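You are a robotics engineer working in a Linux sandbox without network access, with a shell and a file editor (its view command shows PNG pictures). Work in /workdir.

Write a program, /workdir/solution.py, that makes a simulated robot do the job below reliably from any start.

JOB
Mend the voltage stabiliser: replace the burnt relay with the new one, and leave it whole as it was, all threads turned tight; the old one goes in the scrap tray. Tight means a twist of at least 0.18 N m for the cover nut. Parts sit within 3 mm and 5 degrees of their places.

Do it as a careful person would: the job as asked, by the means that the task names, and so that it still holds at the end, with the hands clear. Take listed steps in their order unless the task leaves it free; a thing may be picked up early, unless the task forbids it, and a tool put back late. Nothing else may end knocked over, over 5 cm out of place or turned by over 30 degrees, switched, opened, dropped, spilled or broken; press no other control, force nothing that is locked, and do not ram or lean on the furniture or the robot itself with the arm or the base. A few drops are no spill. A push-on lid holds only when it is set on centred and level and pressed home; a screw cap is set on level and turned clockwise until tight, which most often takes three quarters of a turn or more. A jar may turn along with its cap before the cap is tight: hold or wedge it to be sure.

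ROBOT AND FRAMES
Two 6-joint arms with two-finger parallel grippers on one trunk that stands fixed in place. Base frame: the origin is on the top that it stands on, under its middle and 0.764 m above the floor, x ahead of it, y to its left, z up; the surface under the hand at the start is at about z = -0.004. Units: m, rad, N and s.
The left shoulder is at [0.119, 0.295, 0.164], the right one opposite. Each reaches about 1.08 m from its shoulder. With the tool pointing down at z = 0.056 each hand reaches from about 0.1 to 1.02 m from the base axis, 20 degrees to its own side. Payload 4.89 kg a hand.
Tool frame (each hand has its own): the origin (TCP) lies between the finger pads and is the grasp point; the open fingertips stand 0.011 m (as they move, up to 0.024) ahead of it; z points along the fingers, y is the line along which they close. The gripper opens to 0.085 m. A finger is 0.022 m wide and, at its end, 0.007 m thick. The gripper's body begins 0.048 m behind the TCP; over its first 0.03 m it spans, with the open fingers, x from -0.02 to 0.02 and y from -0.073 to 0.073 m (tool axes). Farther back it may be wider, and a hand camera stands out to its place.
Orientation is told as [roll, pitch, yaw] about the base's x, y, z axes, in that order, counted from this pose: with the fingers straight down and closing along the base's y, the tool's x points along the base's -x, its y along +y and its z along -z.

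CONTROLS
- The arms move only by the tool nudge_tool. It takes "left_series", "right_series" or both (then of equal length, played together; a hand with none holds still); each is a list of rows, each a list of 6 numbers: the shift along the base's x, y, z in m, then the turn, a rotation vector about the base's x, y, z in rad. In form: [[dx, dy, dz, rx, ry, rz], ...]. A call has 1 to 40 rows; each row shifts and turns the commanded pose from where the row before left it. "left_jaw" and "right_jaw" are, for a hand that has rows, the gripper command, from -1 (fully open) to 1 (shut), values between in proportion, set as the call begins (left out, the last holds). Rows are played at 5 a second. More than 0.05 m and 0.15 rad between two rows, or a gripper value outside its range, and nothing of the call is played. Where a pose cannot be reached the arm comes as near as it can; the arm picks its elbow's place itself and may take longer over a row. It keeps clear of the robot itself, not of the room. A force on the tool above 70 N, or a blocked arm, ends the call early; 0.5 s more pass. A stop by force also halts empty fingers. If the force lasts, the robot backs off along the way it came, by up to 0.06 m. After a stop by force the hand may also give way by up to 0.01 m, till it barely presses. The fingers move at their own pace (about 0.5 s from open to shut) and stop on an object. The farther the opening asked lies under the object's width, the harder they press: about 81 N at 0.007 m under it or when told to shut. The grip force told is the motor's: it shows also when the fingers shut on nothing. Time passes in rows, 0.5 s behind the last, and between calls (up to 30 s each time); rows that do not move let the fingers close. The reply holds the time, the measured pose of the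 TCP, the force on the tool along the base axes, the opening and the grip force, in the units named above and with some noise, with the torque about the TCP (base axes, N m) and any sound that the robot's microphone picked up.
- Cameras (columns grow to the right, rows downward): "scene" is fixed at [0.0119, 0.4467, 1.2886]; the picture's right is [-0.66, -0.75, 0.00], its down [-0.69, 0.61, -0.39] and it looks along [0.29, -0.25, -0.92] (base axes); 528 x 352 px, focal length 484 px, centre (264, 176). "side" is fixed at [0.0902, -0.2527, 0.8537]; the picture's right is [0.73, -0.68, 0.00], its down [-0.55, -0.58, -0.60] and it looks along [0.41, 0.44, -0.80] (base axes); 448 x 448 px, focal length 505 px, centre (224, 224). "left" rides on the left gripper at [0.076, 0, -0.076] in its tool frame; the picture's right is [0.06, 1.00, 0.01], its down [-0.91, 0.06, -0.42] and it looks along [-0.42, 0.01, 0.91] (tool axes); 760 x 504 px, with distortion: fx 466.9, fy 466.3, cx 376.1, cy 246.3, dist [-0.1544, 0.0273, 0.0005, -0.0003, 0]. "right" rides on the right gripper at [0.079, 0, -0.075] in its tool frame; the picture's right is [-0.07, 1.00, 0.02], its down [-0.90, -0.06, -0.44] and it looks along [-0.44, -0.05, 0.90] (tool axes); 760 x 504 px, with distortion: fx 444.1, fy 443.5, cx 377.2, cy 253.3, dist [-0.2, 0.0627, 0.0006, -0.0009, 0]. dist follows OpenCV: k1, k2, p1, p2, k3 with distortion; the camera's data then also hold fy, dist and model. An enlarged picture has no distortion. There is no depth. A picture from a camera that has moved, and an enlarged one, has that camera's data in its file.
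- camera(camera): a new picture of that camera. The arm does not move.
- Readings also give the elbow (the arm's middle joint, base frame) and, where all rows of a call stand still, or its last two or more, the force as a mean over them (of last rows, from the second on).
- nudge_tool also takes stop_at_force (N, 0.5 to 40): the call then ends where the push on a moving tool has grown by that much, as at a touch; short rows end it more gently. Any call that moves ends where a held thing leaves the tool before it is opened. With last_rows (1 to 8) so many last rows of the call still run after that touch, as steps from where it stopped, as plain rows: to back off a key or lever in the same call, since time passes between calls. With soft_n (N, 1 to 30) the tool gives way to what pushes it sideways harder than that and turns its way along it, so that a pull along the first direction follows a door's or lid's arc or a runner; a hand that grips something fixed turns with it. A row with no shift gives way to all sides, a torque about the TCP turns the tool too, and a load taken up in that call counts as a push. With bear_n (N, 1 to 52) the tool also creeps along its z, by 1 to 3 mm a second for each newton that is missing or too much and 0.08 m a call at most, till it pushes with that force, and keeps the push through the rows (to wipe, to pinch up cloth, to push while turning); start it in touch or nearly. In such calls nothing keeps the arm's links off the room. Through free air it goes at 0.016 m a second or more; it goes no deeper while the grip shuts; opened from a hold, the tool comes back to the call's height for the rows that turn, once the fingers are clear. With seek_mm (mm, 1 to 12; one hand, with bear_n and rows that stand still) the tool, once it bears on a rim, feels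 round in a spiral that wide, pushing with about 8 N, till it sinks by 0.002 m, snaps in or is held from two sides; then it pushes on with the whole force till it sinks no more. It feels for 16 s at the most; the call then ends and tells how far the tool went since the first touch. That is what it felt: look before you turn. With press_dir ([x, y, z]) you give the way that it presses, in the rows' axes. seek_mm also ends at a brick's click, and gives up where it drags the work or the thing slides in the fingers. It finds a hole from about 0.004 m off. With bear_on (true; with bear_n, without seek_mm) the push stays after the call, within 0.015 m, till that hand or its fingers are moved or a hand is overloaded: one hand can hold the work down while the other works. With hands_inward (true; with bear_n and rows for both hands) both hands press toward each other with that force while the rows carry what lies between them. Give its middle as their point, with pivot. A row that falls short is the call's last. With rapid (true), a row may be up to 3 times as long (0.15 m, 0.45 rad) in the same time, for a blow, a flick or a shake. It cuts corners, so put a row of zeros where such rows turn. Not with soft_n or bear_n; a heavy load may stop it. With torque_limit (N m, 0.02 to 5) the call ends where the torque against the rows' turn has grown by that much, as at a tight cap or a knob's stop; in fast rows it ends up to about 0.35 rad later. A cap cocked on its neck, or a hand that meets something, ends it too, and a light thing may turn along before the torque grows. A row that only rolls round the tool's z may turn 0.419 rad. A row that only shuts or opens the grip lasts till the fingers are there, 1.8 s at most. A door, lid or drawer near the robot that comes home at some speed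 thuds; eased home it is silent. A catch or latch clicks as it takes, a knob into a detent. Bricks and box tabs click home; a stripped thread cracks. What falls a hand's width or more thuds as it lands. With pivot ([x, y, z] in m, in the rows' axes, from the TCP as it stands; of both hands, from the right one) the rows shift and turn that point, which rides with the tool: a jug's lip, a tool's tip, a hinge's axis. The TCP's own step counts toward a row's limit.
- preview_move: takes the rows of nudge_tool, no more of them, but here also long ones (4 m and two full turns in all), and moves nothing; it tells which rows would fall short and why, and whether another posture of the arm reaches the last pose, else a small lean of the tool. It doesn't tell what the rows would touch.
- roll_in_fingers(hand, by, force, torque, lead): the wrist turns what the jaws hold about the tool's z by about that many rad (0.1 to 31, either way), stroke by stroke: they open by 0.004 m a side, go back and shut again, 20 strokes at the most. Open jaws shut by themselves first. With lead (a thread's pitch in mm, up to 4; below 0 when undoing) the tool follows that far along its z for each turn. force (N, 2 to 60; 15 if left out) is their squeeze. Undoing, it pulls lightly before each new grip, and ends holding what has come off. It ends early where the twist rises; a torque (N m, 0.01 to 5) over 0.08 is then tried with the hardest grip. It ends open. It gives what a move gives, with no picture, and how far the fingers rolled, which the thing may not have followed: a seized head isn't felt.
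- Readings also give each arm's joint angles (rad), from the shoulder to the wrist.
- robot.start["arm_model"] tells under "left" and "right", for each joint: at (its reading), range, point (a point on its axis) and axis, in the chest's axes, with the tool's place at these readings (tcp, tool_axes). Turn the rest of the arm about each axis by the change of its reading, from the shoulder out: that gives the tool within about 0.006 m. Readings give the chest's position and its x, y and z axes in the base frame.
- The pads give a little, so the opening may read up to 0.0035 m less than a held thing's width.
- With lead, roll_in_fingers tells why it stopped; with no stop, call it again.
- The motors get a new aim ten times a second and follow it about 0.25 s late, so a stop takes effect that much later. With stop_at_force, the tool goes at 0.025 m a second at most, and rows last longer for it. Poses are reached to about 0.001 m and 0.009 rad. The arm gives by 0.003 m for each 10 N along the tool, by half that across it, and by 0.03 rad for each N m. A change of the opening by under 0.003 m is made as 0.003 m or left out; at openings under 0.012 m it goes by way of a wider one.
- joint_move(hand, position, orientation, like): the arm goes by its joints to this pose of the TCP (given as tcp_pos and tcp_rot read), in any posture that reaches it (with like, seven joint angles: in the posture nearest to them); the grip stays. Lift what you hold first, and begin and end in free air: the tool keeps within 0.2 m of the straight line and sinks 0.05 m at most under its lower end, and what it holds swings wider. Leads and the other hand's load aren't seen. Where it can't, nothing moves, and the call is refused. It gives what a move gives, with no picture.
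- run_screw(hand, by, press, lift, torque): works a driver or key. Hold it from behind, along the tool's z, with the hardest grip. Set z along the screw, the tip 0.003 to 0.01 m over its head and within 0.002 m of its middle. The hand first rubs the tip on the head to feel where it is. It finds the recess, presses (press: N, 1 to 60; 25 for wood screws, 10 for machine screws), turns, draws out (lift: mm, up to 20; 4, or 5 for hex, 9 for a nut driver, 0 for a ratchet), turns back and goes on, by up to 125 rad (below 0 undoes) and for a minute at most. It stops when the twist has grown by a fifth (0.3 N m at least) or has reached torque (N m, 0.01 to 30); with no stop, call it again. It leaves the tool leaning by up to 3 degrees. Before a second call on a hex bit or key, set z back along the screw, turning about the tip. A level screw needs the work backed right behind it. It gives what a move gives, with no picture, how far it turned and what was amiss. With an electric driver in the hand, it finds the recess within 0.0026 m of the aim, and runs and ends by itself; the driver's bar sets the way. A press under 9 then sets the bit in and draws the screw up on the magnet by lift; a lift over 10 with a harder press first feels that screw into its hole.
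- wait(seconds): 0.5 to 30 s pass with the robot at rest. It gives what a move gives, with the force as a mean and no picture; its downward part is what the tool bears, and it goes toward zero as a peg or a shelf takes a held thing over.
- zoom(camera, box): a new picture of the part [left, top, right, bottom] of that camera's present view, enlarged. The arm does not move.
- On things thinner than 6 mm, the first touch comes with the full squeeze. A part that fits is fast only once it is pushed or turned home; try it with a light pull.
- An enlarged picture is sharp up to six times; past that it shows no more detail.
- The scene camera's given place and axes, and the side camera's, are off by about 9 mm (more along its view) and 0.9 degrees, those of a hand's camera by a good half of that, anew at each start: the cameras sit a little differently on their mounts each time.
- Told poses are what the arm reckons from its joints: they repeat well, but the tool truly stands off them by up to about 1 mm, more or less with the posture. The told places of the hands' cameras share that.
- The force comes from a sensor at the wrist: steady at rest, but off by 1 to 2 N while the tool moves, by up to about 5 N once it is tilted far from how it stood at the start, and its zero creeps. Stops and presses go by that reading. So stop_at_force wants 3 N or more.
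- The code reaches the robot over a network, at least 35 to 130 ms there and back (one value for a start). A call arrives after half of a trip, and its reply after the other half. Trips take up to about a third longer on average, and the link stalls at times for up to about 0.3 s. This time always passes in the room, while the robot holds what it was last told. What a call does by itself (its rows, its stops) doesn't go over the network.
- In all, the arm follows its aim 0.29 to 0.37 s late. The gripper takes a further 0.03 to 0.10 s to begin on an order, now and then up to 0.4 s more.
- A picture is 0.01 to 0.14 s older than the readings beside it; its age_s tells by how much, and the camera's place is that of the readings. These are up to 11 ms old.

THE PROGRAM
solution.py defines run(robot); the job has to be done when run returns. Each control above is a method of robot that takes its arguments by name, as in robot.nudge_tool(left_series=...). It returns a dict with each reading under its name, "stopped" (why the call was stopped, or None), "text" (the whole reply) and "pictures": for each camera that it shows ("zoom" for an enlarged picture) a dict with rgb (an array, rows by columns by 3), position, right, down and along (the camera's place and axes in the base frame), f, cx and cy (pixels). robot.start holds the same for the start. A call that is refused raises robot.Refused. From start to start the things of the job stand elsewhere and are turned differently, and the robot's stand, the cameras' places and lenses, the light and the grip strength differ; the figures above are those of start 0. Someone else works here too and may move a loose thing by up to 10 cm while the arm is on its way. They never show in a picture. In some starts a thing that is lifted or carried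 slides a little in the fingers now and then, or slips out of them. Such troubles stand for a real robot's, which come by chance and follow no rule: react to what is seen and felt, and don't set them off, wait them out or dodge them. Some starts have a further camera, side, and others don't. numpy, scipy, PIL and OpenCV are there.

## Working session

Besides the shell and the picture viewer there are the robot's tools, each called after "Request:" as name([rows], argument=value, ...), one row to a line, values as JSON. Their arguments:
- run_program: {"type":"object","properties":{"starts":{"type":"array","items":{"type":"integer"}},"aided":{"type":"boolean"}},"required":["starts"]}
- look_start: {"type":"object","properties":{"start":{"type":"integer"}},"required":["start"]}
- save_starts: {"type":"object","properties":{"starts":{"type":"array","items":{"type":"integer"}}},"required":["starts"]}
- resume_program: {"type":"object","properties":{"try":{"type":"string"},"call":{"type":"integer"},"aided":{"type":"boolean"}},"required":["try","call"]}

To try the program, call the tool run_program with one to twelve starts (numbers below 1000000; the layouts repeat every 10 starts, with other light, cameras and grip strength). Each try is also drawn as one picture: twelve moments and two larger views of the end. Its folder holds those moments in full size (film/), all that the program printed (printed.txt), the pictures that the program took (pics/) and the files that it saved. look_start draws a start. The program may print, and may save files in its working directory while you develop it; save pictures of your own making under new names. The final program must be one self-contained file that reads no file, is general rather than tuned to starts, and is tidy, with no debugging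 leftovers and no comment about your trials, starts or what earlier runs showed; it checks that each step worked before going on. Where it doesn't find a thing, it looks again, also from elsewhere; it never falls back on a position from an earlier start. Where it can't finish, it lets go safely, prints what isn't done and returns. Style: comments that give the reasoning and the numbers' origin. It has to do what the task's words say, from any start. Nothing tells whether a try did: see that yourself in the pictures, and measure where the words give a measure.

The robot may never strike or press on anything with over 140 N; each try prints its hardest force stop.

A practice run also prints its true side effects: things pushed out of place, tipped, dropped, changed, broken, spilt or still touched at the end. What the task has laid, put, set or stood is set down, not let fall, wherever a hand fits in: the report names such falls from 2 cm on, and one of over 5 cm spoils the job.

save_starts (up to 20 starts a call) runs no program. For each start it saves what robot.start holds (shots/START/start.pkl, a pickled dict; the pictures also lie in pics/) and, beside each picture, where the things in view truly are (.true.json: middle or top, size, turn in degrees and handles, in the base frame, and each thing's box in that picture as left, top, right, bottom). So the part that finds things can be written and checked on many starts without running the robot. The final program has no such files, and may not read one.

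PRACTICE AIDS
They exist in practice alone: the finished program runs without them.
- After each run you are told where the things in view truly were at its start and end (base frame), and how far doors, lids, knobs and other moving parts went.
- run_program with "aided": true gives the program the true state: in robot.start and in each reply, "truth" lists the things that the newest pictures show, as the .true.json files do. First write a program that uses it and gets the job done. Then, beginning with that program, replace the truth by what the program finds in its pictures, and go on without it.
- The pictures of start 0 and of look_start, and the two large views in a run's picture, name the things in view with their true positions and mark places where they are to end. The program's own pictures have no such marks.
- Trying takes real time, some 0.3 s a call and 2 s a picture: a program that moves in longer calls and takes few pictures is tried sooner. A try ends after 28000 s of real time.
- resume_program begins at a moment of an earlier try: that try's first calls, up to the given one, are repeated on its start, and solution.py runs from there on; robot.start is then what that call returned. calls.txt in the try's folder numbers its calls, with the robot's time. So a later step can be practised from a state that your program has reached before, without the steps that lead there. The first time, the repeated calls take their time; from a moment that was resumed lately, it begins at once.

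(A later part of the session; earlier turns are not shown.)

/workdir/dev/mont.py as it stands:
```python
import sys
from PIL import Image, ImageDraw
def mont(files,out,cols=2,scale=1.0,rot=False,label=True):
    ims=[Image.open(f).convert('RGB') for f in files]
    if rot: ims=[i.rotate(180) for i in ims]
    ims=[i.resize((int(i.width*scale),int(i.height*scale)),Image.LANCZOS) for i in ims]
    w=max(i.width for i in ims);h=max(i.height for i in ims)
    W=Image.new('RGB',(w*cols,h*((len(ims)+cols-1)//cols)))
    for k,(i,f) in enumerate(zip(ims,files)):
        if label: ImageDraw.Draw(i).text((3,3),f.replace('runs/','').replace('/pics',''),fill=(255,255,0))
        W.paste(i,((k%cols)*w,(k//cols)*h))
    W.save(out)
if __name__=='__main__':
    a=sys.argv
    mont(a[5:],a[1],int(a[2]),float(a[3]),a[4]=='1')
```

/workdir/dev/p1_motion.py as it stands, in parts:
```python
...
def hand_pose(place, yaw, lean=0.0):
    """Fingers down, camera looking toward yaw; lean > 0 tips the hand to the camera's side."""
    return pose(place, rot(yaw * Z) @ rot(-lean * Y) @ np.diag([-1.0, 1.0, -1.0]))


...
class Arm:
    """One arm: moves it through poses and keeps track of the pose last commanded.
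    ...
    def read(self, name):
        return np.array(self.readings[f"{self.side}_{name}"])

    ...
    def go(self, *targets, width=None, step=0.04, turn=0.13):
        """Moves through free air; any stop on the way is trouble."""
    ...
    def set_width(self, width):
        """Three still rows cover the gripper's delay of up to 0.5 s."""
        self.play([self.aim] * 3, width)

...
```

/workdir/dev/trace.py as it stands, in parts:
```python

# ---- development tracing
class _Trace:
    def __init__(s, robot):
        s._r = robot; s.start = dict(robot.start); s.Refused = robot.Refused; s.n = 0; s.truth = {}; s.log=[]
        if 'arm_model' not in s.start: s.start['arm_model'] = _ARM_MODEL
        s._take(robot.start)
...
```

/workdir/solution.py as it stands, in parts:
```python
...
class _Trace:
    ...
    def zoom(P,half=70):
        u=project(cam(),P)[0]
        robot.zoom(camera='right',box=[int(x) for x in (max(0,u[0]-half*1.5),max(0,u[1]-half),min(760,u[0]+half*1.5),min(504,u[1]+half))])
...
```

Request:
run_program(starts=[0,1,2,3,4,5,7,8,9], aided=true)

```text
start 0: the program crashed; ended at 37 s after 23 calls; force stops 0; side effects: st cover is still touched; picture: runs/008_start0/film.png
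truly, at the start (base frame, m): stabiliser chassis middle [0.413, 0.147, 0.042], turned -110.0 degrees; stabiliser cover middle [0.412, 0.147, 0.052], turned -110.0 degrees; new relay middle [0.314, -0.081, 0.009], turned -75.0 degrees; cover nut middle [0.451, 0.133, 0.084], turned -110.0 degrees; scrap top [0.364, 0.345, 0.0], turned -91.0 degrees; stabiliser leaflet middle [0.688, 0.032, 0.128], turned -90.0 degrees; scrap tray middle [0.364, 0.345, 0.01], turned -91.0 degrees; white lamp wire middle [0.777, 0.795, 0.206]
truly, at the end (base frame, m): stabiliser chassis middle [0.413, 0.147, 0.042], turned -110.0 degrees; stabiliser cover middle [0.412, 0.147, 0.052], turned -110.0 degrees; new relay middle [0.403, -0.053, 0.009], turned -73.0 degrees; cover nut middle [0.451, 0.133, 0.084], turned -110.0 degrees; scrap top [0.364, 0.345, 0.0], turned -91.0 degrees; stabiliser leaflet middle [0.688, 0.032, 0.128], turned -90.0 degrees; scrap tray middle [0.364, 0.345, 0.01], turned -91.0 degrees; white lamp wire middle [0.777, 0.795, 0.206]; old tape strip middle [0.228, -0.44, -0.001]
.0, 0.0] w 0.0853 0.0  
#2 t5 nudge r [0.3606, -0.2808, 0.3393] [-0.005, 0.0, 1.573] F [0.2, 0.1, -0.1] T [-0.01, 0.03, 0.0] w 0.0853 0.0  
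#4 t7 nudge r [0.3604, -0.0799, 0.3401] [0.002, 0.009, 1.571] F [-0.5, -0.4, 0.3] T [0.05, -0.06, 0.01] w 0.0853 0.0  
#6 t9 nudge r [0.3806, 0.1406, 0.3396] [0.002, 0.0, 1.569] F [-0.2, -0.7, -0.1] T [0.11, -0.02, -0.01] w 0.0853 0.0  
#8 t13 nudge r [0.3292, 0.0503, 0.34] [0.004, -0.002, -0.002] F [0.4, -0.1, -0.3] T [0.04, 0.04, 0.0] w 0.0853 0.1  
#10 t16 nudge r [0.3588, -0.0496, 0.3398] [0.0, 0.003, -1.295] F [0.0, 0.2, -0.2] T [-0.03, 0.0, 0.01] w 0.0853 0.1  
#12 t22 nudge r [0.314, -0.0794, 0.0996] [0.004, -0.002, 1.829] F [0.0, -0.4, 0.4] T [0.09, 0.0, 0.01] w 0.0853 0.0  
#14 t28 nudge r [0.3141, -0.0796, 0.0994] [0.0, -0.001, -1.309] F [0.0, 0.2, 0.2] T [-0.02, -0.02, 0.03] w 0.0853 0.0  
#16 t31 nudge r [0.3992, -0.0369, 0.0551] [0.007, -0.597, -1.276] F [0.8, -2.2, 5.6] T [0.76, 0.22, 0.0] w 0.0551 0.1 {'right_jaw': -0.294} 
#17 t32 nudge r [0.4006, -0.0327, 0.038] [0.028, -0.475, -1.269] F [-0.1, -8.8, 37.5] T [4.5, 1.33, 0.3] w 0.0551 0.1  
TROUBLE the right hand fell short of its goal
#18 t34 nudge r [0.399, -0.0376, 0.0549] [0.005, -0.595, -1.277] F [1.4, -2.0, 4.0] T [0.61, 0.19, -0.13] w 0.0853 0.2 {'right_jaw': -1.0} 
   TRUE new relay [0.403, -0.053, 0.009] -73.0 90 [-0.004, 0.023]
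   TRUE stabiliser chassis [0.413, 0.147, 0.042] -110.0 0 [-0.004, 0.088]
#21 t36 wait r [0.399, -0.0376, 0.0549] [0.005, -0.595, -1.277] F [1.5, -2.0, 4.2] T [0.62, 0.22, -0.15] w 0.0853 0.0 {'seconds': 2} 
   TRUE new relay [0.403, -0.053, 0.009] -73.0 90 [-0.004, 0.023]
Traceback (most recent call last):
  File "solution.py", line 250, in run
    try: job(robot)
         ~~~^^^^^^^
  File "solution.py", line 293, in job
    retry(stand,'new relay')
    ~~~~~^^^^^^^^^^^^^^^^^^^
  File "solution.py", line 269, in retry
    try: return f()
                ~^^
  File "solution.py", line 287, in stand
    travel(shifted(g,0.03*Z),0.055,h=zt+0.1); A.go(g,step=0.01); A.set_width(0); cam()
                                              ~~~~^^^^^^^^^^^^^
  File "solution.py", line 187, in go
    raise Trouble(f"the {self.side} hand fell short of its goal")
<run_path>.Trouble: the right hand fell short of its goal

start 1: the program crashed; ended at 36 s after 23 calls; force stops 0; side effects: st cover is still touched; picture: runs/008_start1/film.png
truly, at the start (base frame, m): stabiliser chassis middle [0.401, 0.114, 0.036], turned -83.0 degrees; stabiliser cover middle [0.401, 0.114, 0.046], turned -83.0 degrees; new relay middle [0.321, -0.072, 0.004], turned -105.0 degrees; cover nut middle [0.441, 0.118, 0.079], turned -109.0 degrees; scrap top [0.28, 0.369, -0.005], turned -70.0 degrees; stabiliser leaflet middle [0.661, 0.241, 0.123], turned -84.0 degrees; scrap tray middle [0.28, 0.369, 0.005], turned -70.0 degrees; white lamp wire middle [0.73, 0.823, 0.201]
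truly, at the end (base frame, m): stabiliser chassis middle [0.401, 0.114, 0.036], turned -83.0 degrees; stabiliser cover middle [0.401, 0.113, 0.046], turned -83.0 degrees; new relay middle [0.321, -0.072, 0.004], turned -105.0 degrees; cover nut middle [0.441, 0.118, 0.079], turned -109.0 degrees; scrap top [0.28, 0.369, -0.005], turned -70.0 degrees; stabiliser leaflet middle [0.661, 0.241, 0.123], turned -84.0 degrees; scrap tray middle [0.28, 0.369, 0.005], turned -70.0 degrees; old tape strip middle [0.236, -0.438, -0.006]; white lamp wire middle [0.73, 0.823, 0.201]
-0.07, 0.0, -0.02] w 0.0851 0.1  
#2 t5 nudge r [0.3594, -0.2804, 0.34] [0.0, 0.0, 1.567] F [0.7, 0.4, 0.0] T [-0.05, 0.11, -0.01] w 0.0851 0.1  
#4 t7 nudge r [0.3596, -0.0795, 0.3396] [0.002, 0.005, 1.573] F [0.3, 0.2, 0.0] T [-0.02, 0.03, 0.0] w 0.0851 0.2  
#6 t9 nudge r [0.3792, 0.1401, 0.3397] [0.003, 0.0, 1.573] F [-0.1, 0.1, 0.4] T [-0.02, -0.04, -0.02] w 0.0851 0.0  
#8 t12 nudge r [0.3304, 0.0502, 0.34] [0.005, 0.0, 0.0] F [0.6, 0.9, -0.1] T [-0.11, 0.08, 0.0] w 0.0851 0.3  
#10 t16 nudge r [0.3602, -0.05, 0.3405] [0.002, 0.002, -1.299] F [0.0, 0.7, 0.0] T [-0.11, 0.0, -0.01] w 0.0851 0.0  
#12 t21 nudge r [0.3202, -0.0706, 0.0944] [0.002, 0.004, 1.313] F [0.0, 0.5, 0.4] T [-0.07, -0.01, 0.0] w 0.0851 0.0  
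#14 t27 nudge r [0.3204, -0.0707, 0.094] [-0.007, -0.002, -1.833] F [0.4, 0.6, 0.2] T [-0.08, 0.05, 0.0] w 0.0851 0.0  
#16 t29 nudge r [0.3246, -0.0557, 0.0496] [0.0, -0.593, -1.834] F [-0.7, 1.7, 3.5] T [0.32, -0.28, 0.14] w 0.0553 0.1 {'right_jaw': -0.294} 
#17 t31 nudge r [0.3272, -0.0514, 0.0316] [0.009, -0.464, -1.832] F [-4.5, -4.5, 37.3] T [4.27, -1.32, 0.2] w 0.0553 0.1  
TROUBLE the right hand fell short of its goal
#18 t32 nudge r [0.3243, -0.056, 0.0492] [-0.003, -0.59, -1.833] F [-1.9, 0.1, 2.8] T [0.29, -0.3, 0.12] w 0.0851 0.0 {'right_jaw': -1.0} 
   TRUE new relay [0.321, -0.072, 0.004] -105.0 90 [-0.009, 0.018]
   TRUE stabiliser chassis [0.401, 0.114, 0.036] -83.0 0 [-0.009, 0.082]
#21 t35 wait r [0.3243, -0.056, 0.0492] [-0.003, -0.59, -1.833] F [-2.2, 0.3, 2.7] T [0.25, -0.34, 0.15] w 0.0851 0.1 {'seconds': 2} 
   TRUE new relay [0.321, -0.072, 0.004] -105.0 90 [-0.009, 0.018]
Traceback (most recent call last):
  File "solution.py", line 250, in run
    try: job(robot)
         ~~~^^^^^^^
  File "solution.py", line 293, in job
    retry(stand,'new relay')
    ~~~~~^^^^^^^^^^^^^^^^^^^
  File "solution.py", line 269, in retry
    try: return f()
                ~^^
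  File "solution.py", line 287, in stand
    travel(shifted(g,0.03*Z),0.055,h=zt+0.1); A.go(g,step=0.01); A.set_width(0); cam()
                                              ~~~~^^^^^^^^^^^^^
  File "solution.py", line 187, in go
    raise Trouble(f"the {self.side} hand fell short of its goal")
<run_path>.Trouble: the right hand fell short of its goal

start 2: the program crashed; ended at 36 s after 23 calls; force stops 0; side effects: st cover is still touched; picture: runs/008_start2/film.png
truly, at the start (base frame, m): stabiliser chassis middle [0.423, 0.108, 0.043], turned -108.0 degrees; stabiliser cover middle [0.423, 0.108, 0.053], turned -108.0 degrees; new relay middle [0.309, -0.086, 0.01], turned -104.0 degrees; cover nut middle [0.463, 0.095, 0.086], turned -108.0 degrees; scrap top [0.373, 0.336, 0.0], turned -85.0 degrees; stabiliser leaflet middle [0.685, -0.006, 0.129], turned -106.0 degrees; scrap tray middle [0.373, 0.336, 0.01], turned -85.0 degrees
truly, at the end (base frame, m): stabiliser chassis middle [0.423, 0.108, 0.043], turned -108.0 degrees; stabiliser cover middle [0.423, 0.108, 0.053], turned -108.0 degrees; new relay middle [0.309, -0.086, 0.01], turned -104.0 degrees; cover nut middle [0.463, 0.095, 0.086], turned -108.0 degrees; scrap top [0.373, 0.336, 0.0], turned -85.0 degrees; stabiliser leaflet middle [0.685, -0.006, 0.129], turned -106.0 degrees; scrap tray middle [0.373, 0.336, 0.01], turned -85.0 degrees; old tape strip middle [0.168, -0.481, -0.001]
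0.1  
#2 t5 nudge r [0.3593, -0.2801, 0.3395] [-0.001, 0.004, 1.569] F [-0.5, 0.7, -0.4] T [-0.08, -0.04, 0.03] w 0.0853 0.0  
#4 t7 nudge r [0.3592, -0.0806, 0.3405] [-0.002, -0.002, 1.572] F [0.2, -0.8, 0.3] T [0.13, 0.02, 0.01] w 0.0853 0.1  
#6 t9 nudge r [0.3794, 0.1401, 0.3396] [-0.004, 0.005, 1.569] F [-0.6, -0.8, 0.0] T [0.13, -0.09, 0.01] w 0.0853 0.0  
#8 t13 nudge r [0.3309, 0.05, 0.3401] [0.002, -0.003, -0.002] F [0.3, 0.2, 0.0] T [-0.01, 0.04, 0.02] w 0.0853 0.2  
#10 t16 nudge r [0.3603, -0.05, 0.3401] [0.0, 0.002, -1.297] F [-0.1, 0.1, 0.5] T [0.02, 0.01, 0.01] w 0.0853 0.1  
#12 t21 nudge r [0.3103, -0.086, 0.1009] [0.002, 0.002, 1.328] F [0.0, 0.3, 0.8] T [-0.02, -0.01, 0.02] w 0.0853 0.0  
#14 t27 nudge r [0.3102, -0.0859, 0.1005] [-0.002, 0.002, -1.816] F [0.3, 0.1, 0.3] T [-0.01, 0.05, 0.01] w 0.0853 0.1  
#16 t30 nudge r [0.3139, -0.071, 0.0556] [0.002, -0.587, -1.818] F [0.5, -3.1, 8.8] T [1.16, -0.19, -0.03] w 0.0551 0.1 {'right_jaw': -0.294} 
#17 t32 nudge r [0.3161, -0.0672, 0.0379] [0.012, -0.457, -1.815] F [-1.9, -9.9, 41.3] T [4.98, -1.08, 0.08] w 0.0551 0.1  
TROUBLE the right hand fell short of its goal
#18 t33 nudge r [0.3136, -0.0714, 0.0555] [-0.002, -0.585, -1.819] F [-0.2, -5.0, 8.2] T [1.09, -0.24, -0.08] w 0.0853 0.1 {'right_jaw': -1.0} 
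   TRUE new relay [0.309, -0.086, 0.01] -104.0 90 [-0.004, 0.024]
   TRUE stabiliser chassis [0.423, 0.108, 0.043] -108.0 0 [-0.004, 0.09]
#21 t36 wait r [0.3136, -0.0714, 0.0555] [-0.002, -0.585, -1.819] F [-0.2, -5.0, 8.0] T [1.1, -0.22, -0.07] w 0.0853 0.0 {'seconds': 2} 
   TRUE new relay [0.309, -0.086, 0.01] -104.0 90 [-0.004, 0.024]
Traceback (most recent call last):
  File "solution.py", line 250, in run
    try: job(robot)
         ~~~^^^^^^^
  File "solution.py", line 293, in job
    retry(stand,'new relay')
    ~~~~~^^^^^^^^^^^^^^^^^^^
  File "solution.py", line 269, in retry
    try: return f()
                ~^^
  File "solution.py", line 287, in stand
    travel(shifted(g,0.03*Z),0.055,h=zt+0.1); A.go(g,step=0.01); A.set_width(0); cam()
                                              ~~~~^^^^^^^^^^^^^
  File "solution.py", line 187, in go
    raise Trouble(f"the {self.side} hand fell short of its goal")
<run_path>.Trouble: the right hand fell short of its goal

start 3: the program crashed; ended at 220 s after 94 calls; force stops 1, the hardest at 70 N; side effects: st burnt is still touched; picture: runs/008_start3/film.png
truly, at the start (base frame, m): stabiliser chassis middle [0.35, 0.203, 0.041], turned -79.0 degrees; stabiliser cover middle [0.35, 0.203, 0.051], turned -79.0 degrees; new relay middle [0.297, -0.048, 0.01], turned -88.0 degrees; cover nut middle [0.389, 0.21, 0.083], turned -79.0 degrees; scrap top [0.208, 0.375, 0.001], turned -76.0 degrees; scrap tray middle [0.208, 0.375, 0.012], turned -76.0 degrees; white lamp wire middle [0.64, 0.889, 0.207]
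truly, at the end (base frame, m): stabiliser chassis middle [0.35, 0.202, 0.041], turned -80.0 degrees; stabiliser cover middle [0.405, -0.281, 0.045], turned -90.0 degrees; new relay middle [0.297, -0.046, 0.018], turned -57.0 degrees; cover nut middle [0.2, 0.021, 0.004], turned 167.0 degrees; burnt relay middle [0.344, 0.156, 0.054], turned -79.0 degrees; scrap top [0.208, 0.375, 0.001], turned -76.0 degrees; scrap tray middle [0.208, 0.375, 0.012], turned -76.0 degrees; stabiliser leaflet middle [0.651, 0.175, 0.129], turned -87.0 degrees
 0.15, 0.04] w 0.032 49.9  stops so far: 1, the hardest at 70 N
      L [-0.4, 1.1, 1.4] [0.3324, 0.1964, 0.0404]
#86 t210 nudge r [0.3452, 0.1487, 0.0584] [0.004, -0.565, 1.762] F [1.3, -2.0, -10.7] T [0.09, 0.13, 0.05] w 0.032 49.3  stops so far: 1, the hardest at 70 N
      L [-1.3, 1.9, 3.8] [0.3325, 0.1966, 0.0412]
#87 t211 nudge r [0.3457, 0.1482, 0.0595] [0.004, -0.565, 1.762] F [1.1, -3.0, -11.1] T [0.11, 0.11, 0.01] w 0.032 50.3  stops so far: 1, the hardest at 70 N
      L [-1.2, 0.5, 6.0] [0.3328, 0.196, 0.0421]
#88 t213 nudge r [0.3454, 0.1486, 0.0604] [0.004, -0.564, 1.763] F [1.4, -3.0, -13.3] T [0.11, 0.11, 0.0] w 0.032 50.0  stops so far: 1, the hardest at 70 N
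      L [-1.7, 1.4, 7.3] [0.3328, 0.1962, 0.0426]
#89 t214 nudge r [0.3453, 0.1481, 0.0618] [0.002, -0.564, 1.763] F [3.5, -0.5, -16.6] T [0.13, 0.07, -0.05] w 0.032 50.4  stops so far: 1, the hardest at 70 N
      L [-4.7, 0.9, 12.0] [0.3326, 0.196, 0.0434]
#90 t215 nudge r [0.3454, 0.1484, 0.0628] [0.002, -0.562, 1.763] F [2.2, -2.5, -15.9] T [0.09, -0.04, -0.07] w 0.032 49.7  stops so far: 1, the hardest at 70 N
      L [-3.2, 1.9, 10.9] [0.3329, 0.1961, 0.0442]
#91 t216 nudge r [0.3452, 0.1483, 0.0642] [0.002, -0.562, 1.763] F [3.4, -1.5, -16.5] T [0.1, 0.04, -0.04] w 0.032 50.0  stops so far: 1, the hardest at 70 N
      L [-3.4, 1.8, 12.1] [0.333, 0.196, 0.0445]
#92 t218 nudge r [0.3453, 0.1485, 0.0704] [0.004, -0.567, 1.763] F [0.5, -0.3, -0.5] T [0.06, 0.12, 0.01] w 0.032 49.6  heard: pop | stops so far: 1, the hardest at 70 N
      L [-0.3, -0.1, 0.5] [0.3327, 0.196, 0.0405]
   TRUE burnt relay [0.343, 0.157, 0.055] -79.0 0 [0.033, 0.076]
   TRUE stabiliser chassis [0.35, 0.202, 0.041] -80.0 0 [-0.004, 0.086]
#94 t219 nudge l [0.3331, 0.1946, 0.2383] [0.001, -0.005, -1.377] F [0.0, 0.1, -0.2] T [-0.01, 0.0, 0.0] w 0.0 37.5  stops so far: 1, the hardest at 70 N
Traceback (most recent call last):
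  File "solution.py", line 250, in run
    try: job(robot)
         ~~~^^^^^^^
  File "solution.py", line 334, in job
    L.go(at_height(gl,0.25)); L.go(hand_pose((0.45,0.55,0.32),0))
    ~~~~^^^^^^^^^^^^^^^^^^^^
  File "solution.py", line 187, in go
    raise Trouble(f"the {self.side} hand fell short of its goal")
<run_path>.Trouble: the left hand fell short of its goal

start 4: the program crashed; ended at 217 s after 87 calls; force stops 1, the hardest at 110 N; side effects: st burnt is still touched; picture: runs/008_start4/film.png
truly, at the start (base frame, m): stabiliser chassis middle [0.322, 0.217, 0.045], turned -115.0 degrees; stabiliser cover middle [0.322, 0.217, 0.055], turned -115.0 degrees; new relay middle [0.281, -0.044, 0.011], turned -95.0 degrees; cover nut middle [0.36, 0.199, 0.088], turned -115.0 degrees; scrap top [0.202, 0.388, 0.001], turned -91.0 degrees; white lamp wire middle [0.659, 0.898, 0.207]; stabiliser leaflet middle [0.642, 0.111, 0.13], turned -64.0 degrees; scrap tray middle [0.202, 0.388, 0.013], turned -91.0 degrees
truly, at the end (base frame, m): stabiliser chassis middle [0.322, 0.216, 0.045], turned -115.0 degrees; stabiliser cover middle [0.406, -0.281, 0.048], turned -90.0 degrees; new relay middle [0.282, -0.043, 0.02], turned -57.0 degrees; cover nut middle [0.201, 0.02, 0.006], turned 133.0 degrees; burnt relay middle [0.29, 0.186, 0.086], turned -115.0 degrees; scrap top [0.202, 0.388, 0.001], turned -91.0 degrees; scrap tray middle [0.202, 0.388, 0.013], turned -91.0 degrees; stabiliser leaflet middle [0.642, 0.111, 0.13], turned -64.0 degrees
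0.0335 61.7 {'right_jaw': 1.0} 
#79 t207 nudge r [0.2868, 0.1737, 0.0563] [0.005, -0.574, 1.131] F [-4.5, -6.9, -3.2] T [0.41, -0.49, -0.16] w 0.0335 61.5  
      L [-2.5, 3.4, 19.3] [0.3046, 0.2194, 0.042]
#80 t208 nudge r [0.2868, 0.1737, 0.0564] [0.005, -0.573, 1.131] F [-4.1, -6.7, -5.3] T [0.44, -0.48, -0.16] w 0.0335 61.9  
      L [-2.5, 4.1, 19.0] [0.3047, 0.2194, 0.0419]
#81 t210 nudge r [0.2868, 0.1737, 0.0564] [0.005, -0.573, 1.131] F [-3.3, -5.7, -9.9] T [0.46, -0.55, -0.14] w 0.0335 61.5  
      L [-2.5, 4.0, 19.1] [0.3047, 0.2195, 0.0419]
#82 t211 nudge r [0.2868, 0.1738, 0.0564] [0.005, -0.571, 1.131] F [-3.0, -4.9, -12.1] T [0.38, -0.58, -0.23] w 0.0335 61.3  
      L [-2.1, 3.8, 19.0] [0.3047, 0.2195, 0.0419]
#83 t212 nudge r [0.2868, 0.1738, 0.0565] [0.005, -0.569, 1.131] F [-2.4, -4.6, -16.4] T [0.44, -0.57, -0.18] w 0.0335 61.4  
      L [-2.3, 3.9, 19.0] [0.3047, 0.2195, 0.0419]
#84 t214 nudge r [0.2869, 0.1738, 0.0565] [0.005, -0.569, 1.131] F [-2.2, -3.8, -18.3] T [0.43, -0.56, -0.17] w 0.0335 61.4  
      L [-2.5, 4.2, 19.1] [0.3047, 0.2195, 0.0419]
#85 t216 nudge r [0.2867, 0.174, 0.0663] [0.007, -0.56, 1.131] F [-1.6, 0.6, 1.2] T [-0.13, -0.15, -0.1] w 0.0335 61.2  heard: pop
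      L [-3.1, 4.2, 19.2] [0.3048, 0.2198, 0.0421]
   TRUE burnt relay [0.291, 0.182, 0.052] -115.0 1 [0.03, 0.075]
   TRUE stabiliser chassis [0.322, 0.216, 0.045] -115.0 0 [-0.003, 0.092]
#87 t217 nudge l [0.3013, 0.2259, 0.0783] [-0.017, 0.082, -1.995] F [-0.6, 0.7, -5.2] T [0.17, -0.25, -0.06] w 0.0 0.1  stops so far: 1, the hardest at 110 N | stopped in row 4 (left hand): the force on the tool passed its limit at 110 N (the readings are from after the stop) (hand on the other arm); the commanded pose is now the measured one
Traceback (most recent call last):
  File "solution.py", line 250, in run
    try: job(robot)
         ~~~^^^^^^^
  File "solution.py", line 334, in job
    L.go(at_height(gl,0.25)); L.go(hand_pose((0.45,0.55,0.32),0))
    ~~~~^^^^^^^^^^^^^^^^^^^^
  File "solution.py", line 185, in go
    raise Trouble(reply["stopped"])
<run_path>.Trouble: stopped in row 4 (left hand): the force on the tool passed its limit at 110 N (the readings are from after the stop) (hand on the other arm); the commanded pose is now the measured one

start 5: the program crashed; ended at 194 s after 94 calls; force stops 1, the hardest at 70 N; side effects: st burnt is still touched; picture: runs/008_start5/film.png
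truly, at the start (base frame, m): stabiliser chassis middle [0.307, 0.16, 0.036], turned -71.0 degrees; stabiliser cover middle [0.307, 0.16, 0.046], turned -71.0 degrees; new relay middle [0.278, -0.096, 0.004], turned -49.0 degrees; cover nut middle [0.345, 0.172, 0.078], turned -154.0 degrees; scrap top [0.213, 0.376, -0.005], turned -70.0 degrees; stabiliser leaflet middle [0.521, 0.196, 0.123], turned -68.0 degrees; scrap tray middle [0.213, 0.376, 0.005], turned -70.0 degrees; white lamp wire middle [0.572, 0.853, 0.201]
truly, at the end (base frame, m): stabiliser chassis middle [0.308, 0.162, 0.044], turned -71.0 degrees; stabiliser cover middle [0.405, -0.28, 0.039], turned -90.0 degrees; new relay middle [0.278, -0.096, 0.012], turned -57.0 degrees; cover nut middle [0.2, 0.021, -0.001], turned 84.0 degrees; burnt relay middle [0.308, 0.116, 0.05], turned -71.0 degrees; scrap top [0.213, 0.376, -0.005], turned -70.0 degrees; stabiliser leaflet middle [0.521, 0.196, 0.123], turned -68.0 degrees; scrap tray middle [0.213, 0.376, 0.005], turned -70.0 degrees
] w 0.0371 54.9  stops so far: 1, the hardest at 70 N
      L [-0.4, 5.1, 10.7] [0.2928, 0.1523, 0.0391]
#86 t184 nudge r [0.3109, 0.1069, 0.0534] [-0.004, -0.576, 1.906] F [-0.3, 0.2, -18.3] T [0.0, -0.09, -0.2] w 0.0368 51.9  stops so far: 1, the hardest at 70 N
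      L [-0.7, 5.0, 12.7] [0.2931, 0.1523, 0.0396]
#87 t185 nudge r [0.3106, 0.107, 0.0548] [-0.004, -0.576, 1.906] F [0.5, -1.1, -19.5] T [0.1, -0.01, -0.12] w 0.0357 46.3  stops so far: 1, the hardest at 70 N
      L [-0.7, 6.2, 14.5] [0.2931, 0.1525, 0.0403]
#88 t187 nudge r [0.3113, 0.1064, 0.0562] [-0.002, -0.574, 1.904] F [-0.1, -0.3, -18.9] T [-0.13, -0.02, -0.03] w 0.0325 57.4  stops so far: 1, the hardest at 70 N
      L [-0.4, 4.0, 13.2] [0.2933, 0.1519, 0.0397]
#89 t188 nudge r [0.311, 0.1068, 0.0576] [-0.002, -0.572, 1.904] F [0.3, 0.4, -21.6] T [-0.16, -0.01, 0.0] w 0.0325 57.1  stops so far: 1, the hardest at 70 N
      L [-1.6, 5.0, 15.6] [0.2931, 0.152, 0.0405]
#90 t189 nudge r [0.311, 0.1067, 0.0589] [-0.002, -0.572, 1.904] F [-0.3, 0.3, -21.3] T [-0.2, 0.01, 0.01] w 0.0325 56.8  stops so far: 1, the hardest at 70 N
      L [-0.3, 4.5, 16.9] [0.2931, 0.1522, 0.0411]
#91 t191 nudge r [0.311, 0.1066, 0.0598] [-0.004, -0.572, 1.904] F [-0.2, -0.5, -22.4] T [-0.38, -0.19, 0.01] w 0.0325 56.9  stops so far: 1, the hardest at 70 N
      L [0.3, 4.8, 17.7] [0.2933, 0.1521, 0.0415]
#92 t192 nudge r [0.311, 0.107, 0.0614] [-0.002, -0.57, 1.904] F [0.0, -1.6, -26.6] T [-0.43, -0.2, -0.13] w 0.0319 56.7  stops so far: 1, the hardest at 70 N
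      L [-1.5, 6.0, 22.7] [0.2934, 0.1521, 0.0419]
   TRUE burnt relay [0.308, 0.116, 0.046] -71.0 3 [0.023, 0.068]
   TRUE stabiliser chassis [0.307, 0.162, 0.042] -71.0 5 [-0.01, 0.094]
#94 t194 nudge l [0.2919, 0.1501, 0.2416] [-0.001, 0.002, -1.237] F [0.3, -0.2, -0.5] T [0.05, 0.06, 0.0] w 0.0 0.0  stops so far: 1, the hardest at 70 N
Traceback (most recent call last):
  File "solution.py", line 250, in run
    try: job(robot)
         ~~~^^^^^^^
  File "solution.py", line 334, in job
    L.go(at_height(gl,0.25)); L.go(hand_pose((0.45,0.55,0.32),0))
    ~~~~^^^^^^^^^^^^^^^^^^^^
  File "solution.py", line 187, in go
    raise Trouble(f"the {self.side} hand fell short of its goal")
<run_path>.Trouble: the left hand fell short of its goal

start 7: the program crashed; ended at 201 s after 102 calls; force stops 1, the hardest at 84 N; side effects: st burnt is still touched; picture: runs/008_start7/film.png
truly, at the start (base frame, m): stabiliser chassis middle [0.428, 0.08, 0.044], turned -94.0 degrees; stabiliser cover middle [0.428, 0.08, 0.054], turned -94.0 degrees; new relay middle [0.321, -0.063, 0.013], turned -92.0 degrees; cover nut middle [0.467, 0.077, 0.087], turned 11.0 degrees; scrap top [0.373, 0.353, 0.004], turned -70.0 degrees; stabiliser leaflet middle [0.637, -0.025, 0.133], turned -84.0 degrees; scrap tray middle [0.373, 0.353, 0.015], turned -70.0 degrees
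truly, at the end (base frame, m): stabiliser chassis middle [0.429, 0.079, 0.044], turned -95.0 degrees; stabiliser cover middle [0.405, -0.28, 0.048], turned -90.0 degrees; new relay middle [0.32, -0.062, 0.021], turned -57.0 degrees; cover nut middle [0.2, 0.021, 0.008], turned -95.0 degrees; burnt relay middle [0.413, 0.04, 0.085], turned -94.0 degrees; scrap top [0.373, 0.353, 0.004], turned -70.0 degrees; stabiliser leaflet middle [0.637, -0.025, 0.133], turned -84.0 degrees; scrap tray middle [0.373, 0.353, 0.015], turned -70.0 degrees
7 48.8  
      L [-1.9, 9.4, 17.4] [0.4103, 0.0781, 0.0438]
#94 t191 nudge r [0.4102, 0.03, 0.0556] [0.004, -0.588, 1.48] F [3.3, -8.6, -12.6] T [0.71, -0.2, -0.03] w 0.0367 47.9  
      L [-2.7, 9.5, 18.6] [0.4103, 0.0781, 0.0438]
#95 t192 nudge r [0.4104, 0.03, 0.0563] [0.003, -0.587, 1.479] F [4.0, -8.2, -14.3] T [0.66, -0.14, -0.08] w 0.0367 48.5  
      L [-2.9, 9.9, 19.3] [0.4102, 0.0782, 0.044]
#96 t194 nudge r [0.4103, 0.0303, 0.0599] [0.003, -0.581, 1.484] F [1.7, -10.3, -15.5] T [0.7, 0.08, 0.02] w 0.0315 47.8  
      L [-2.0, 8.2, 18.3] [0.4104, 0.0781, 0.0438]
#97 t196 nudge r [0.4101, 0.0304, 0.0602] [0.003, -0.581, 1.484] F [3.4, -8.6, -16.4] T [0.29, -0.02, -0.04] w 0.0315 48.2  
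      L [-2.2, 6.8, 19.7] [0.4103, 0.0781, 0.0438]
#98 t197 nudge r [0.41, 0.0298, 0.0607] [0.005, -0.581, 1.484] F [1.7, -7.4, -18.5] T [0.52, -0.44, -0.14] w 0.0315 47.9  
      L [-0.6, 6.4, 18.1] [0.4103, 0.0779, 0.0438]
#99 t198 nudge r [0.4102, 0.03, 0.0615] [0.005, -0.577, 1.482] F [2.3, -9.6, -20.7] T [0.31, -0.07, -0.03] w 0.0315 47.4  
      L [-1.9, 7.6, 18.5] [0.4104, 0.0781, 0.044]
#100 t200 nudge r [0.4102, 0.0324, 0.071] [0.005, -0.573, 1.487] F [0.7, -1.1, 0.6] T [0.06, 0.1, 0.05] w 0.0315 48.3  heard: pop
      L [-2.7, 4.9, 18.4] [0.4105, 0.078, 0.044]
   TRUE burnt relay [0.411, 0.041, 0.056] -95.0 1 [0.035, 0.077]
   TRUE stabiliser chassis [0.429, 0.079, 0.044] -95.0 0 [0.0, 0.089]
#102 t201 nudge l [0.4063, 0.0842, 0.079] [-0.028, 0.091, -1.644] F [0.3, 0.8, -0.4] T [-0.12, 0.03, 0.0] w 0.0 35.9  stops so far: 1, the hardest at 84 N | stopped in row 4 (left hand): the force on the tool passed its limit at 84 N (the readings are from after the stop) (hand on the other arm); the commanded pose is now the measured one
Traceback (most recent call last):
  File "solution.py", line 250, in run
    try: job(robot)
         ~~~^^^^^^^
  File "solution.py", line 334, in job
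    L.go(at_height(gl,0.25)); L.go(hand_pose((0.45,0.55,0.32),0))
    ~~~~^^^^^^^^^^^^^^^^^^^^
  File "solution.py", line 185, in go
    raise Trouble(reply["stopped"])
<run_path>.Trouble: stopped in row 4 (left hand): the force on the tool passed its limit at 84 N (the readings are from after the stop) (hand on the other arm); the commanded pose is now the measured one

start 8: the program crashed; ended at 333 s after 188 calls; force stops 1, the hardest at 70 N; side effects: none; picture: runs/008_start8/film.png
truly, at the start (base frame, m): stabiliser chassis middle [0.45, 0.085, 0.044], turned -126.0 degrees; stabiliser cover middle [0.45, 0.085, 0.054], turned -126.0 degrees; new relay middle [0.305, -0.127, 0.012], turned -73.0 degrees; cover nut middle [0.482, 0.062, 0.086], turned 49.0 degrees; scrap top [0.432, 0.3, 0.003], turned -115.0 degrees; stabiliser leaflet middle [0.698, 0.003, 0.131], turned -85.0 degrees; scrap tray middle [0.432, 0.3, 0.014], turned -115.0 degrees
truly, at the end (base frame, m): stabiliser chassis middle [0.425, 0.393, 0.068], turned -58.0 degrees; stabiliser cover middle [0.42, 0.335, 0.092], turned -40.0 degrees; new relay middle [0.642, 0.274, 0.012], turned 149.0 degrees; cover nut middle [0.2, 0.02, 0.007], turned -46.0 degrees; burnt relay middle [0.435, 0.35, 0.077], turned -58.0 degrees; scrap top [0.432, 0.3, 0.003], turned -115.0 degrees; scrap tray middle [0.432, 0.3, 0.014], turned -115.0 degrees
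04, 0.0, 1.571] F [0.2, 0.2, 1.3] T [0.01, 0.03, 0.01] w 0.0452 0.0  stops so far: 1, the hardest at 70 N
#176 t320 nudge r [0.4001, -0.2786, 0.0995] [-0.006, 0.0, 1.571] F [-0.4, 0.9, 3.7] T [-0.18, 0.29, -0.06] w 0.0133 90.3 {'right_jaw': 1.0} stops so far: 1, the hardest at 70 N
   TRUE stabiliser cover [0.406, -0.279, 0.047] -90.0 0 [-0.001, 0.095]
#178 t322 nudge r [0.3998, -0.2786, 0.2043] [-0.004, 0.0, 1.571] F [0.1, 0.2, -0.7] T [0.01, 0.03, 0.0] w 0.0133 90.4  stops so far: 1, the hardest at 70 N
   TRUE stabiliser cover [0.406, -0.279, 0.151] -90.0 0 [0.103, 0.2]
#180 t327 nudge r [0.408, 0.3469, 0.2038] [-0.002, 0.007, 2.299] F [0.0, -0.2, -1.1] T [-0.09, 0.11, 0.01] w 0.0133 91.1  stops so far: 1, the hardest at 70 N
   TRUE stabiliser cover [0.413, 0.35, 0.148] -48.0 0 [0.099, 0.197]
home z 0.13265168539325842
#182 t328 nudge r [0.4088, 0.3487, 0.1694] [-0.031, -0.03, 2.302] F [-1.5, 0.2, 18.6] T [1.05, 0.12, -0.03] w 0.0133 90.5  stops so far: 1, the hardest at 70 N
TROUBLE the right hand fell short of its goal
#183 t330 nudge r [0.408, 0.3474, 0.1877] [-0.002, -0.002, 2.302] F [0.3, -0.2, 1.1] T [0.05, 0.04, -0.02] w 0.0852 0.1 {'right_jaw': -1.0} stops so far: 1, the hardest at 70 N
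   TRUE stabiliser cover [0.42, 0.335, 0.092] -40.0 23 [0.006, 0.178]
   TRUE stabiliser chassis [0.425, 0.393, 0.068] -58.0 16 [-0.004, 0.141]
#186 t333 wait r [0.4081, 0.3474, 0.1877] [-0.002, -0.002, 2.302] F [0.6, 0.1, 1.3] T [0.02, 0.08, -0.02] w 0.0852 0.0 {'seconds': 2} stops so far: 1, the hardest at 70 N
   TRUE stabiliser cover [0.42, 0.335, 0.092] -40.0 23 [0.006, 0.178]
Traceback (most recent call last):
  File "solution.py", line 250, in run
    try: job(robot)
         ~~~^^^^^^^
  File "solution.py", line 368, in job
    retry(cover_on,'stabiliser cover')
    ~~~~~^^^^^^^^^^^^^^^^^^^^^^^^^^^^^
  File "solution.py", line 269, in retry
    try: return f()
                ~^^
  File "solution.py", line 364, in cover_on
    A.go(shifted(g,0.025*Z),step=0.015); cam(); tr('stabiliser cover'); A.feel(-0.035*Z,8); cam(); tr('stabiliser cover')
    ~~~~^^^^^^^^^^^^^^^^^^^^^^^^^^^^^^^
  File "solution.py", line 187, in go
    raise Trouble(f"the {self.side} hand fell short of its goal")
<run_path>.Trouble: the right hand fell short of its goal

start 9: the program crashed; ended at 34 s after 23 calls; force stops 0; side effects: st cover is still touched; picture: runs/008_start9/film.png
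truly, at the start (base frame, m): stabiliser chassis middle [0.39, 0.149, 0.039], turned -80.0 degrees; stabiliser cover middle [0.39, 0.149, 0.049], turned -80.0 degrees; new relay middle [0.335, -0.039, 0.005], turned -107.0 degrees; cover nut middle [0.431, 0.156, 0.083], turned 88.0 degrees; scrap top [0.271, 0.387, -0.005], turned -89.0 degrees; stabiliser leaflet middle [0.677, 0.198, 0.124], turned -88.0 degrees; scrap tray middle [0.271, 0.387, 0.006], turned -89.0 degrees
truly, at the end (base frame, m): stabiliser chassis middle [0.39, 0.149, 0.039], turned -80.0 degrees; stabiliser cover middle [0.389, 0.15, 0.049], turned -80.0 degrees; new relay middle [0.335, -0.039, 0.005], turned -107.0 degrees; cover nut middle [0.431, 0.156, 0.083], turned 88.0 degrees; scrap top [0.271, 0.387, -0.005], turned -89.0 degrees; stabiliser leaflet middle [0.677, 0.198, 0.124], turned -88.0 degrees; scrap tray middle [0.271, 0.387, 0.006], turned -89.0 degrees
5, 0.04, -0.01] w 0.0852 0.0  
#2 t4 nudge r [0.36, -0.2794, 0.34] [0.0, 0.0, 1.571] F [0.1, 0.0, -0.7] T [0.02, 0.03, 0.0] w 0.0852 0.1  
#4 t6 nudge r [0.3596, -0.0789, 0.3392] [0.002, 0.009, 1.574] F [-0.1, 0.0, -0.5] T [0.01, -0.04, 0.0] w 0.0852 0.1  
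#6 t8 nudge r [0.3808, 0.1402, 0.3391] [0.002, 0.0, 1.567] F [0.2, -0.1, -0.5] T [0.03, 0.03, 0.0] w 0.0852 0.1  
#8 t12 nudge r [0.3299, 0.0505, 0.3397] [0.0, -0.003, 0.002] F [0.0, 0.1, -0.1] T [-0.01, 0.01, 0.02] w 0.0852 0.0  
#10 t15 nudge r [0.3593, -0.0495, 0.3402] [0.0, 0.0, -1.301] F [-0.2, 0.7, -0.3] T [-0.09, -0.01, 0.01] w 0.0852 0.0  
#12 t19 nudge r [0.3356, -0.04, 0.0935] [0.005, -0.004, 1.274] F [-0.3, 0.5, -0.1] T [-0.07, -0.05, 0.03] w 0.0852 0.1  
#14 t25 nudge r [0.3357, -0.0399, 0.0931] [-0.004, 0.0, -1.871] F [0.0, -0.1, -0.1] T [0.04, 0.01, 0.03] w 0.0852 0.1  
#16 t28 nudge r [0.3412, -0.0237, 0.0506] [0.003, -0.582, -1.873] F [-0.8, 0.4, 8.4] T [0.9, -0.39, 0.15] w 0.0552 0.1 {'right_jaw': -0.294} 
#17 t29 nudge r [0.3434, -0.02, 0.0327] [0.01, -0.459, -1.872] F [-3.5, -6.4, 39.2] T [4.53, -1.46, 0.08] w 0.0552 0.1  
TROUBLE the right hand fell short of its goal
#18 t31 nudge r [0.3408, -0.0239, 0.0504] [0.0, -0.579, -1.867] F [-1.5, -0.7, 7.6] T [0.86, -0.41, 0.16] w 0.0852 0.1 {'right_jaw': -1.0} 
   TRUE new relay [0.335, -0.039, 0.005] -107.0 90 [-0.009, 0.019]
   TRUE stabiliser chassis [0.39, 0.149, 0.039] -80.0 0 [-0.009, 0.086]
#21 t33 wait r [0.3408, -0.0239, 0.0504] [0.0, -0.579, -1.869] F [-1.5, -0.5, 7.5] T [0.82, -0.39, 0.14] w 0.0852 0.0 {'seconds': 2} 
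   TRUE new relay [0.335, -0.039, 0.005] -107.0 90 [-0.009, 0.019]
Traceback (most recent call last):
  File "solution.py", line 250, in run
    try: job(robot)
         ~~~^^^^^^^
  File "solution.py", line 293, in job
    retry(stand,'new relay')
    ~~~~~^^^^^^^^^^^^^^^^^^^
  File "solution.py", line 269, in retry
    try: return f()
                ~^^
  File "solution.py", line 287, in stand
    travel(shifted(g,0.03*Z),0.055,h=zt+0.1); A.go(g,step=0.01); A.set_width(0); cam()
                                              ~~~~^^^^^^^^^^^^^
  File "solution.py", line 187, in go
    raise Trouble(f"the {self.side} hand fell short of its goal")
<run_path>.Trouble: the right hand fell short of its goal
```

```bash
cd /workdir; for s in 4 3; do grep -n -B6 -A1 'bear_n' runs/008_start$s/printed.txt | cut -c1-330; done; grep -c . runs/008_start8/printed.txt; grep -B2 -A4 TROUBLE runs/008_start8/printed.txt | cut -c1-200 | head -8; grep -l "left the tool" runs/008*/printed.txt; python3 dev/mont.py tmp/a.png 3 0.75 0 $(for s in 4 7; do ls runs/008_start$s/pics/*_scene.png | tail -1; ls runs/008_start$s/pics/*_left.png | tail -1; ls runs/008_start$s/pics/*_right.png | tail -1; done)
```

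```text
60-#70 preview every row is in reach
61-#71 t196 nudge l [0.3035, 0.2198, 0.2495] [0.0, -0.004, -2.011] F [-0.3, 0.8, 0.4] T [-0.11, -0.03, 0.0] w 0.0 34.2 {'left_jaw': 1.0} 
62-#72 t198 nudge l [0.3042, 0.2195, 0.0998] [0.002, 0.001, -2.009] F [-0.9, 0.1, 0.7] T [-0.01, -0.12, 0.02] w 0.0 34.2  
63-#73 t200 nudge l [0.304, 0.2202, 0.0819] [0.0, -0.007, -2.009] F [-0.6, 1.7, 0.0] T [-0.17, -0.09, -0.01] w 0.0 33.5 {'stop_at_force': 6} stopped in row 6 (left hand): the force on the tool changed by as much as was asked (hand on the other arm); the commanded pose now lies on the row's line, as far along as the tool got
64-#74 t202 nudge l [0.304, 0.2196, 0.0788] [0.0, -0.007, -2.009] F [0.0, 1.6, 0.2] T [-0.16, -0.03, 0.01] w 0.0 34.5 {'stop_at_force': 5} stopped in row 4 (left hand): the force on the tool changed by as much as was asked (hand on the other arm); the commanded pose now lies on the row's line, as far along as the tool got
65-[0.30349026 0.22009375 0.03950562]
66:#75 t203 nudge l [0.3048, 0.2201, 0.052] [0.004, -0.024, -2.007] F [1.9, 5.9, 4.1] T [-0.78, 0.24, 0.02] w 0.0 34.1 {'bear_n': 48, 'bear_on': True} 
67-#78 t206 nudge r [0.2868, 0.1736, 0.0563] [0.005, -0.576, 1.131] F [-4.9, -6.6, 0.8] T [0.19, -0.73, -0.34] w 0.0335 61.7 {'right_jaw': 1.0} 
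60-#70 preview every row is in reach
61-#71 t191 nudge l [0.3332, 0.1946, 0.2497] [0.001, -0.002, -1.377] F [-0.1, -0.2, 0.7] T [0.02, -0.01, 0.0] w 0.0 37.8 {'left_jaw': 1.0} 
62-#72 t193 nudge l [0.3331, 0.1949, 0.0971] [0.0, 0.0, -1.377] F [0.0, -0.4, 0.5] T [0.04, 0.01, 0.01] w 0.0 37.7  
63-#73 t195 nudge l [0.3329, 0.1946, 0.0825] [0.002, -0.005, -1.377] F [-0.8, 1.1, -0.2] T [-0.11, -0.06, -0.03] w 0.0 37.5 {'stop_at_force': 6} stopped in row 5 (left hand): the force on the tool changed by as much as was asked (hand on the other arm); the commanded pose now lies on the row's line, as far along as the tool got
64-#74 t196 nudge l [0.3337, 0.1947, 0.0797] [0.002, -0.005, -1.377] F [-1.0, 0.3, 0.9] T [-0.06, -0.15, 0.0] w 0.0 37.4 {'stop_at_force': 5} stopped in row 4 (left hand): the force on the tool changed by as much as was asked (hand on the other arm); the commanded pose now lies on the row's line, as far along as the tool got
65-[0.33347386 0.19480435 0.03759551]
66:#75 t198 nudge l [0.3327, 0.1961, 0.0525] [0.002, -0.028, -1.376] F [-1.3, 7.1, 4.5] T [-0.89, -0.16, 0.0] w 0.0 37.9 {'bear_n': 48, 'bear_on': True} 
67-#78 t200 nudge r [0.3454, 0.149, 0.0525] [0.002, -0.581, 1.764] F [2.4, -7.6, -0.6] T [0.75, 0.22, 0.01] w 0.0367 50.4 {'right_jaw': 1.0} 
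204
   TRUE cover nut [0.482, 0.06, 0.131] 47.0 0 [0.123, 0.139]
#47 t155 nudge r [0.1992, 0.0201, 0.0461] [0.003, 0.005, 1.572] F [0.4, 0.8, 0.6] T [-0.1, 0.06, 0.02] w 0.0 73.4  heard: thud | stopped in row 18 (right hand): the held thing left the tool; the comma
TROUBLE it slipped out of the fingers
#48 t157 nudge r [0.1991, 0.02, 0.076] [0.003, 0.007, 1.572] F [0.2, 0.3, 0.5] T [-0.04, 0.04, -0.01] w 0.0852 0.2 {'right_jaw': -1.0} 
   TRUE cover nut [0.198, 0.019, 0.007] -46.0 0 [-0.001, 0.015]
   TRUE stabiliser chassis [0.45, 0.084, 0.044] -127.0 0 [-0.001, 0.089]
#51 t160 wait r [0.1992, 0.02, 0.076] [0.003, 0.007, 1.572] F [0.4, 0.0, 0.6] T [0.02, 0.07, -0.02] w 0.0852 0.1 {'seconds': 2} 
--
runs/008_start7/printed.txt
runs/008_start8/printed.txt
```

View /workdir/tmp/a.png

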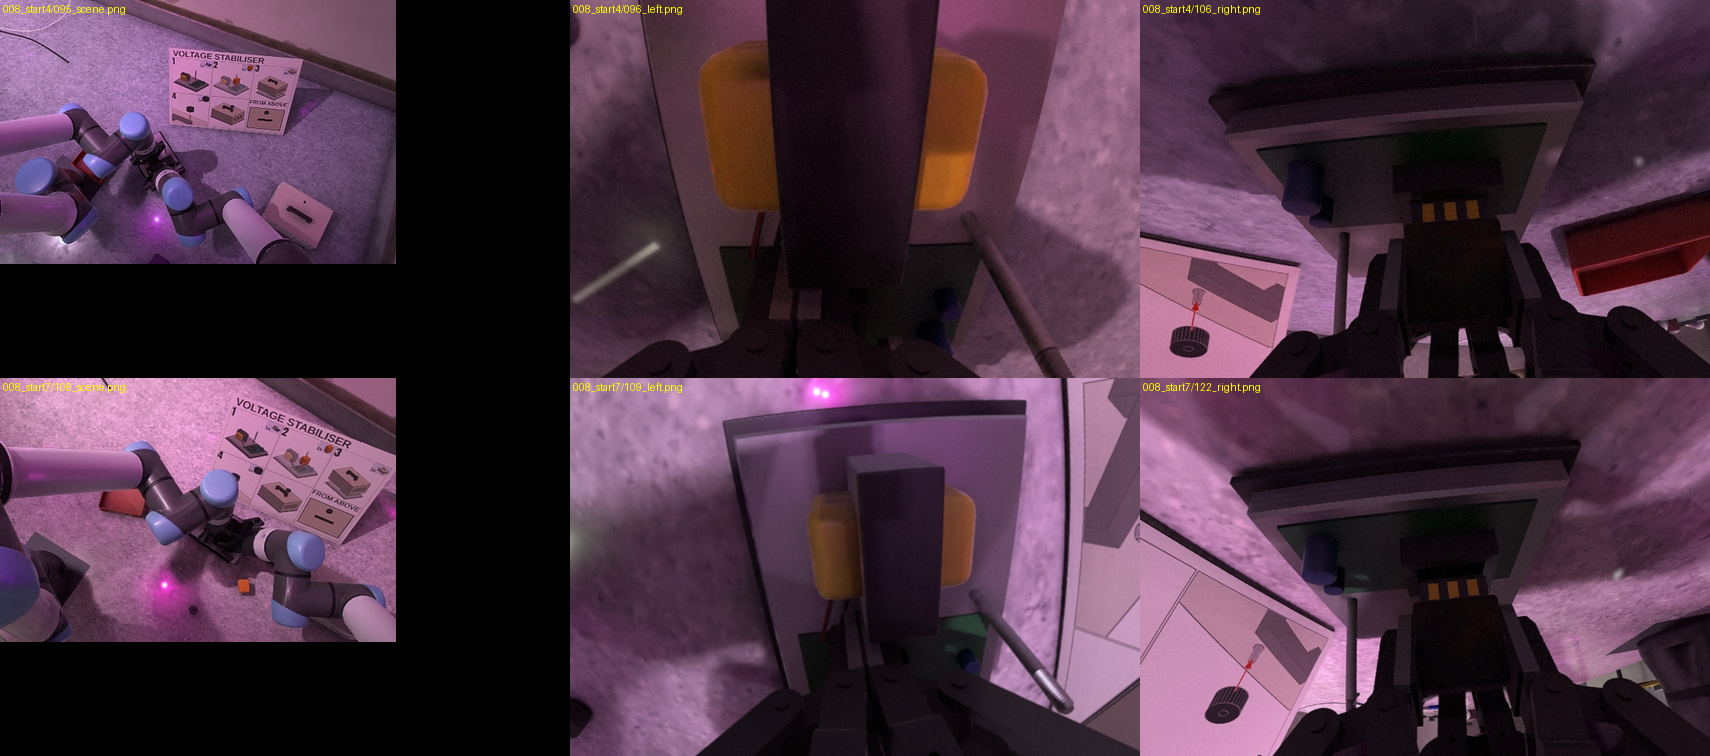

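```bash
cd /workdir && python3 - <<'E'
s=open('dev/trace.py').read()
s=s.replace("# ---- development tracing\n","""# ---- development tracing
import builtins as _b
_LOG = open('trace.txt', 'w', buffering=1)
def print(*a, **k): _b.print(*a, file=_LOG)
""")
open('dev/trace.py','w').write(s)
E
cat dev/p1_motion.py dev/trace.py > solution.py; cat >> solution.py <<'E'
def run(robot):
    robot=_Trace(robot); rd=dict(robot.start); A=Arm(robot,'right',rd); L=Arm(robot,'left',rd)
    A.go(hand_pose((0.42,-0.05,0.25),0))
    L.go(hand_pose((0.42,0.2,0.36),-np.pi/2,np.radians(65)))
    for y,w in ((0,0.085),(np.pi/2,0.085),(-np.pi/2,0.033),(-np.pi/2,0)):
        A.go(hand_pose((0.42,-0.05,0.25),y),width=w); A.set_width(w)
        robot.zoom(camera='left',box=[130,80,630,412])
E
```

```text
(no output)
```

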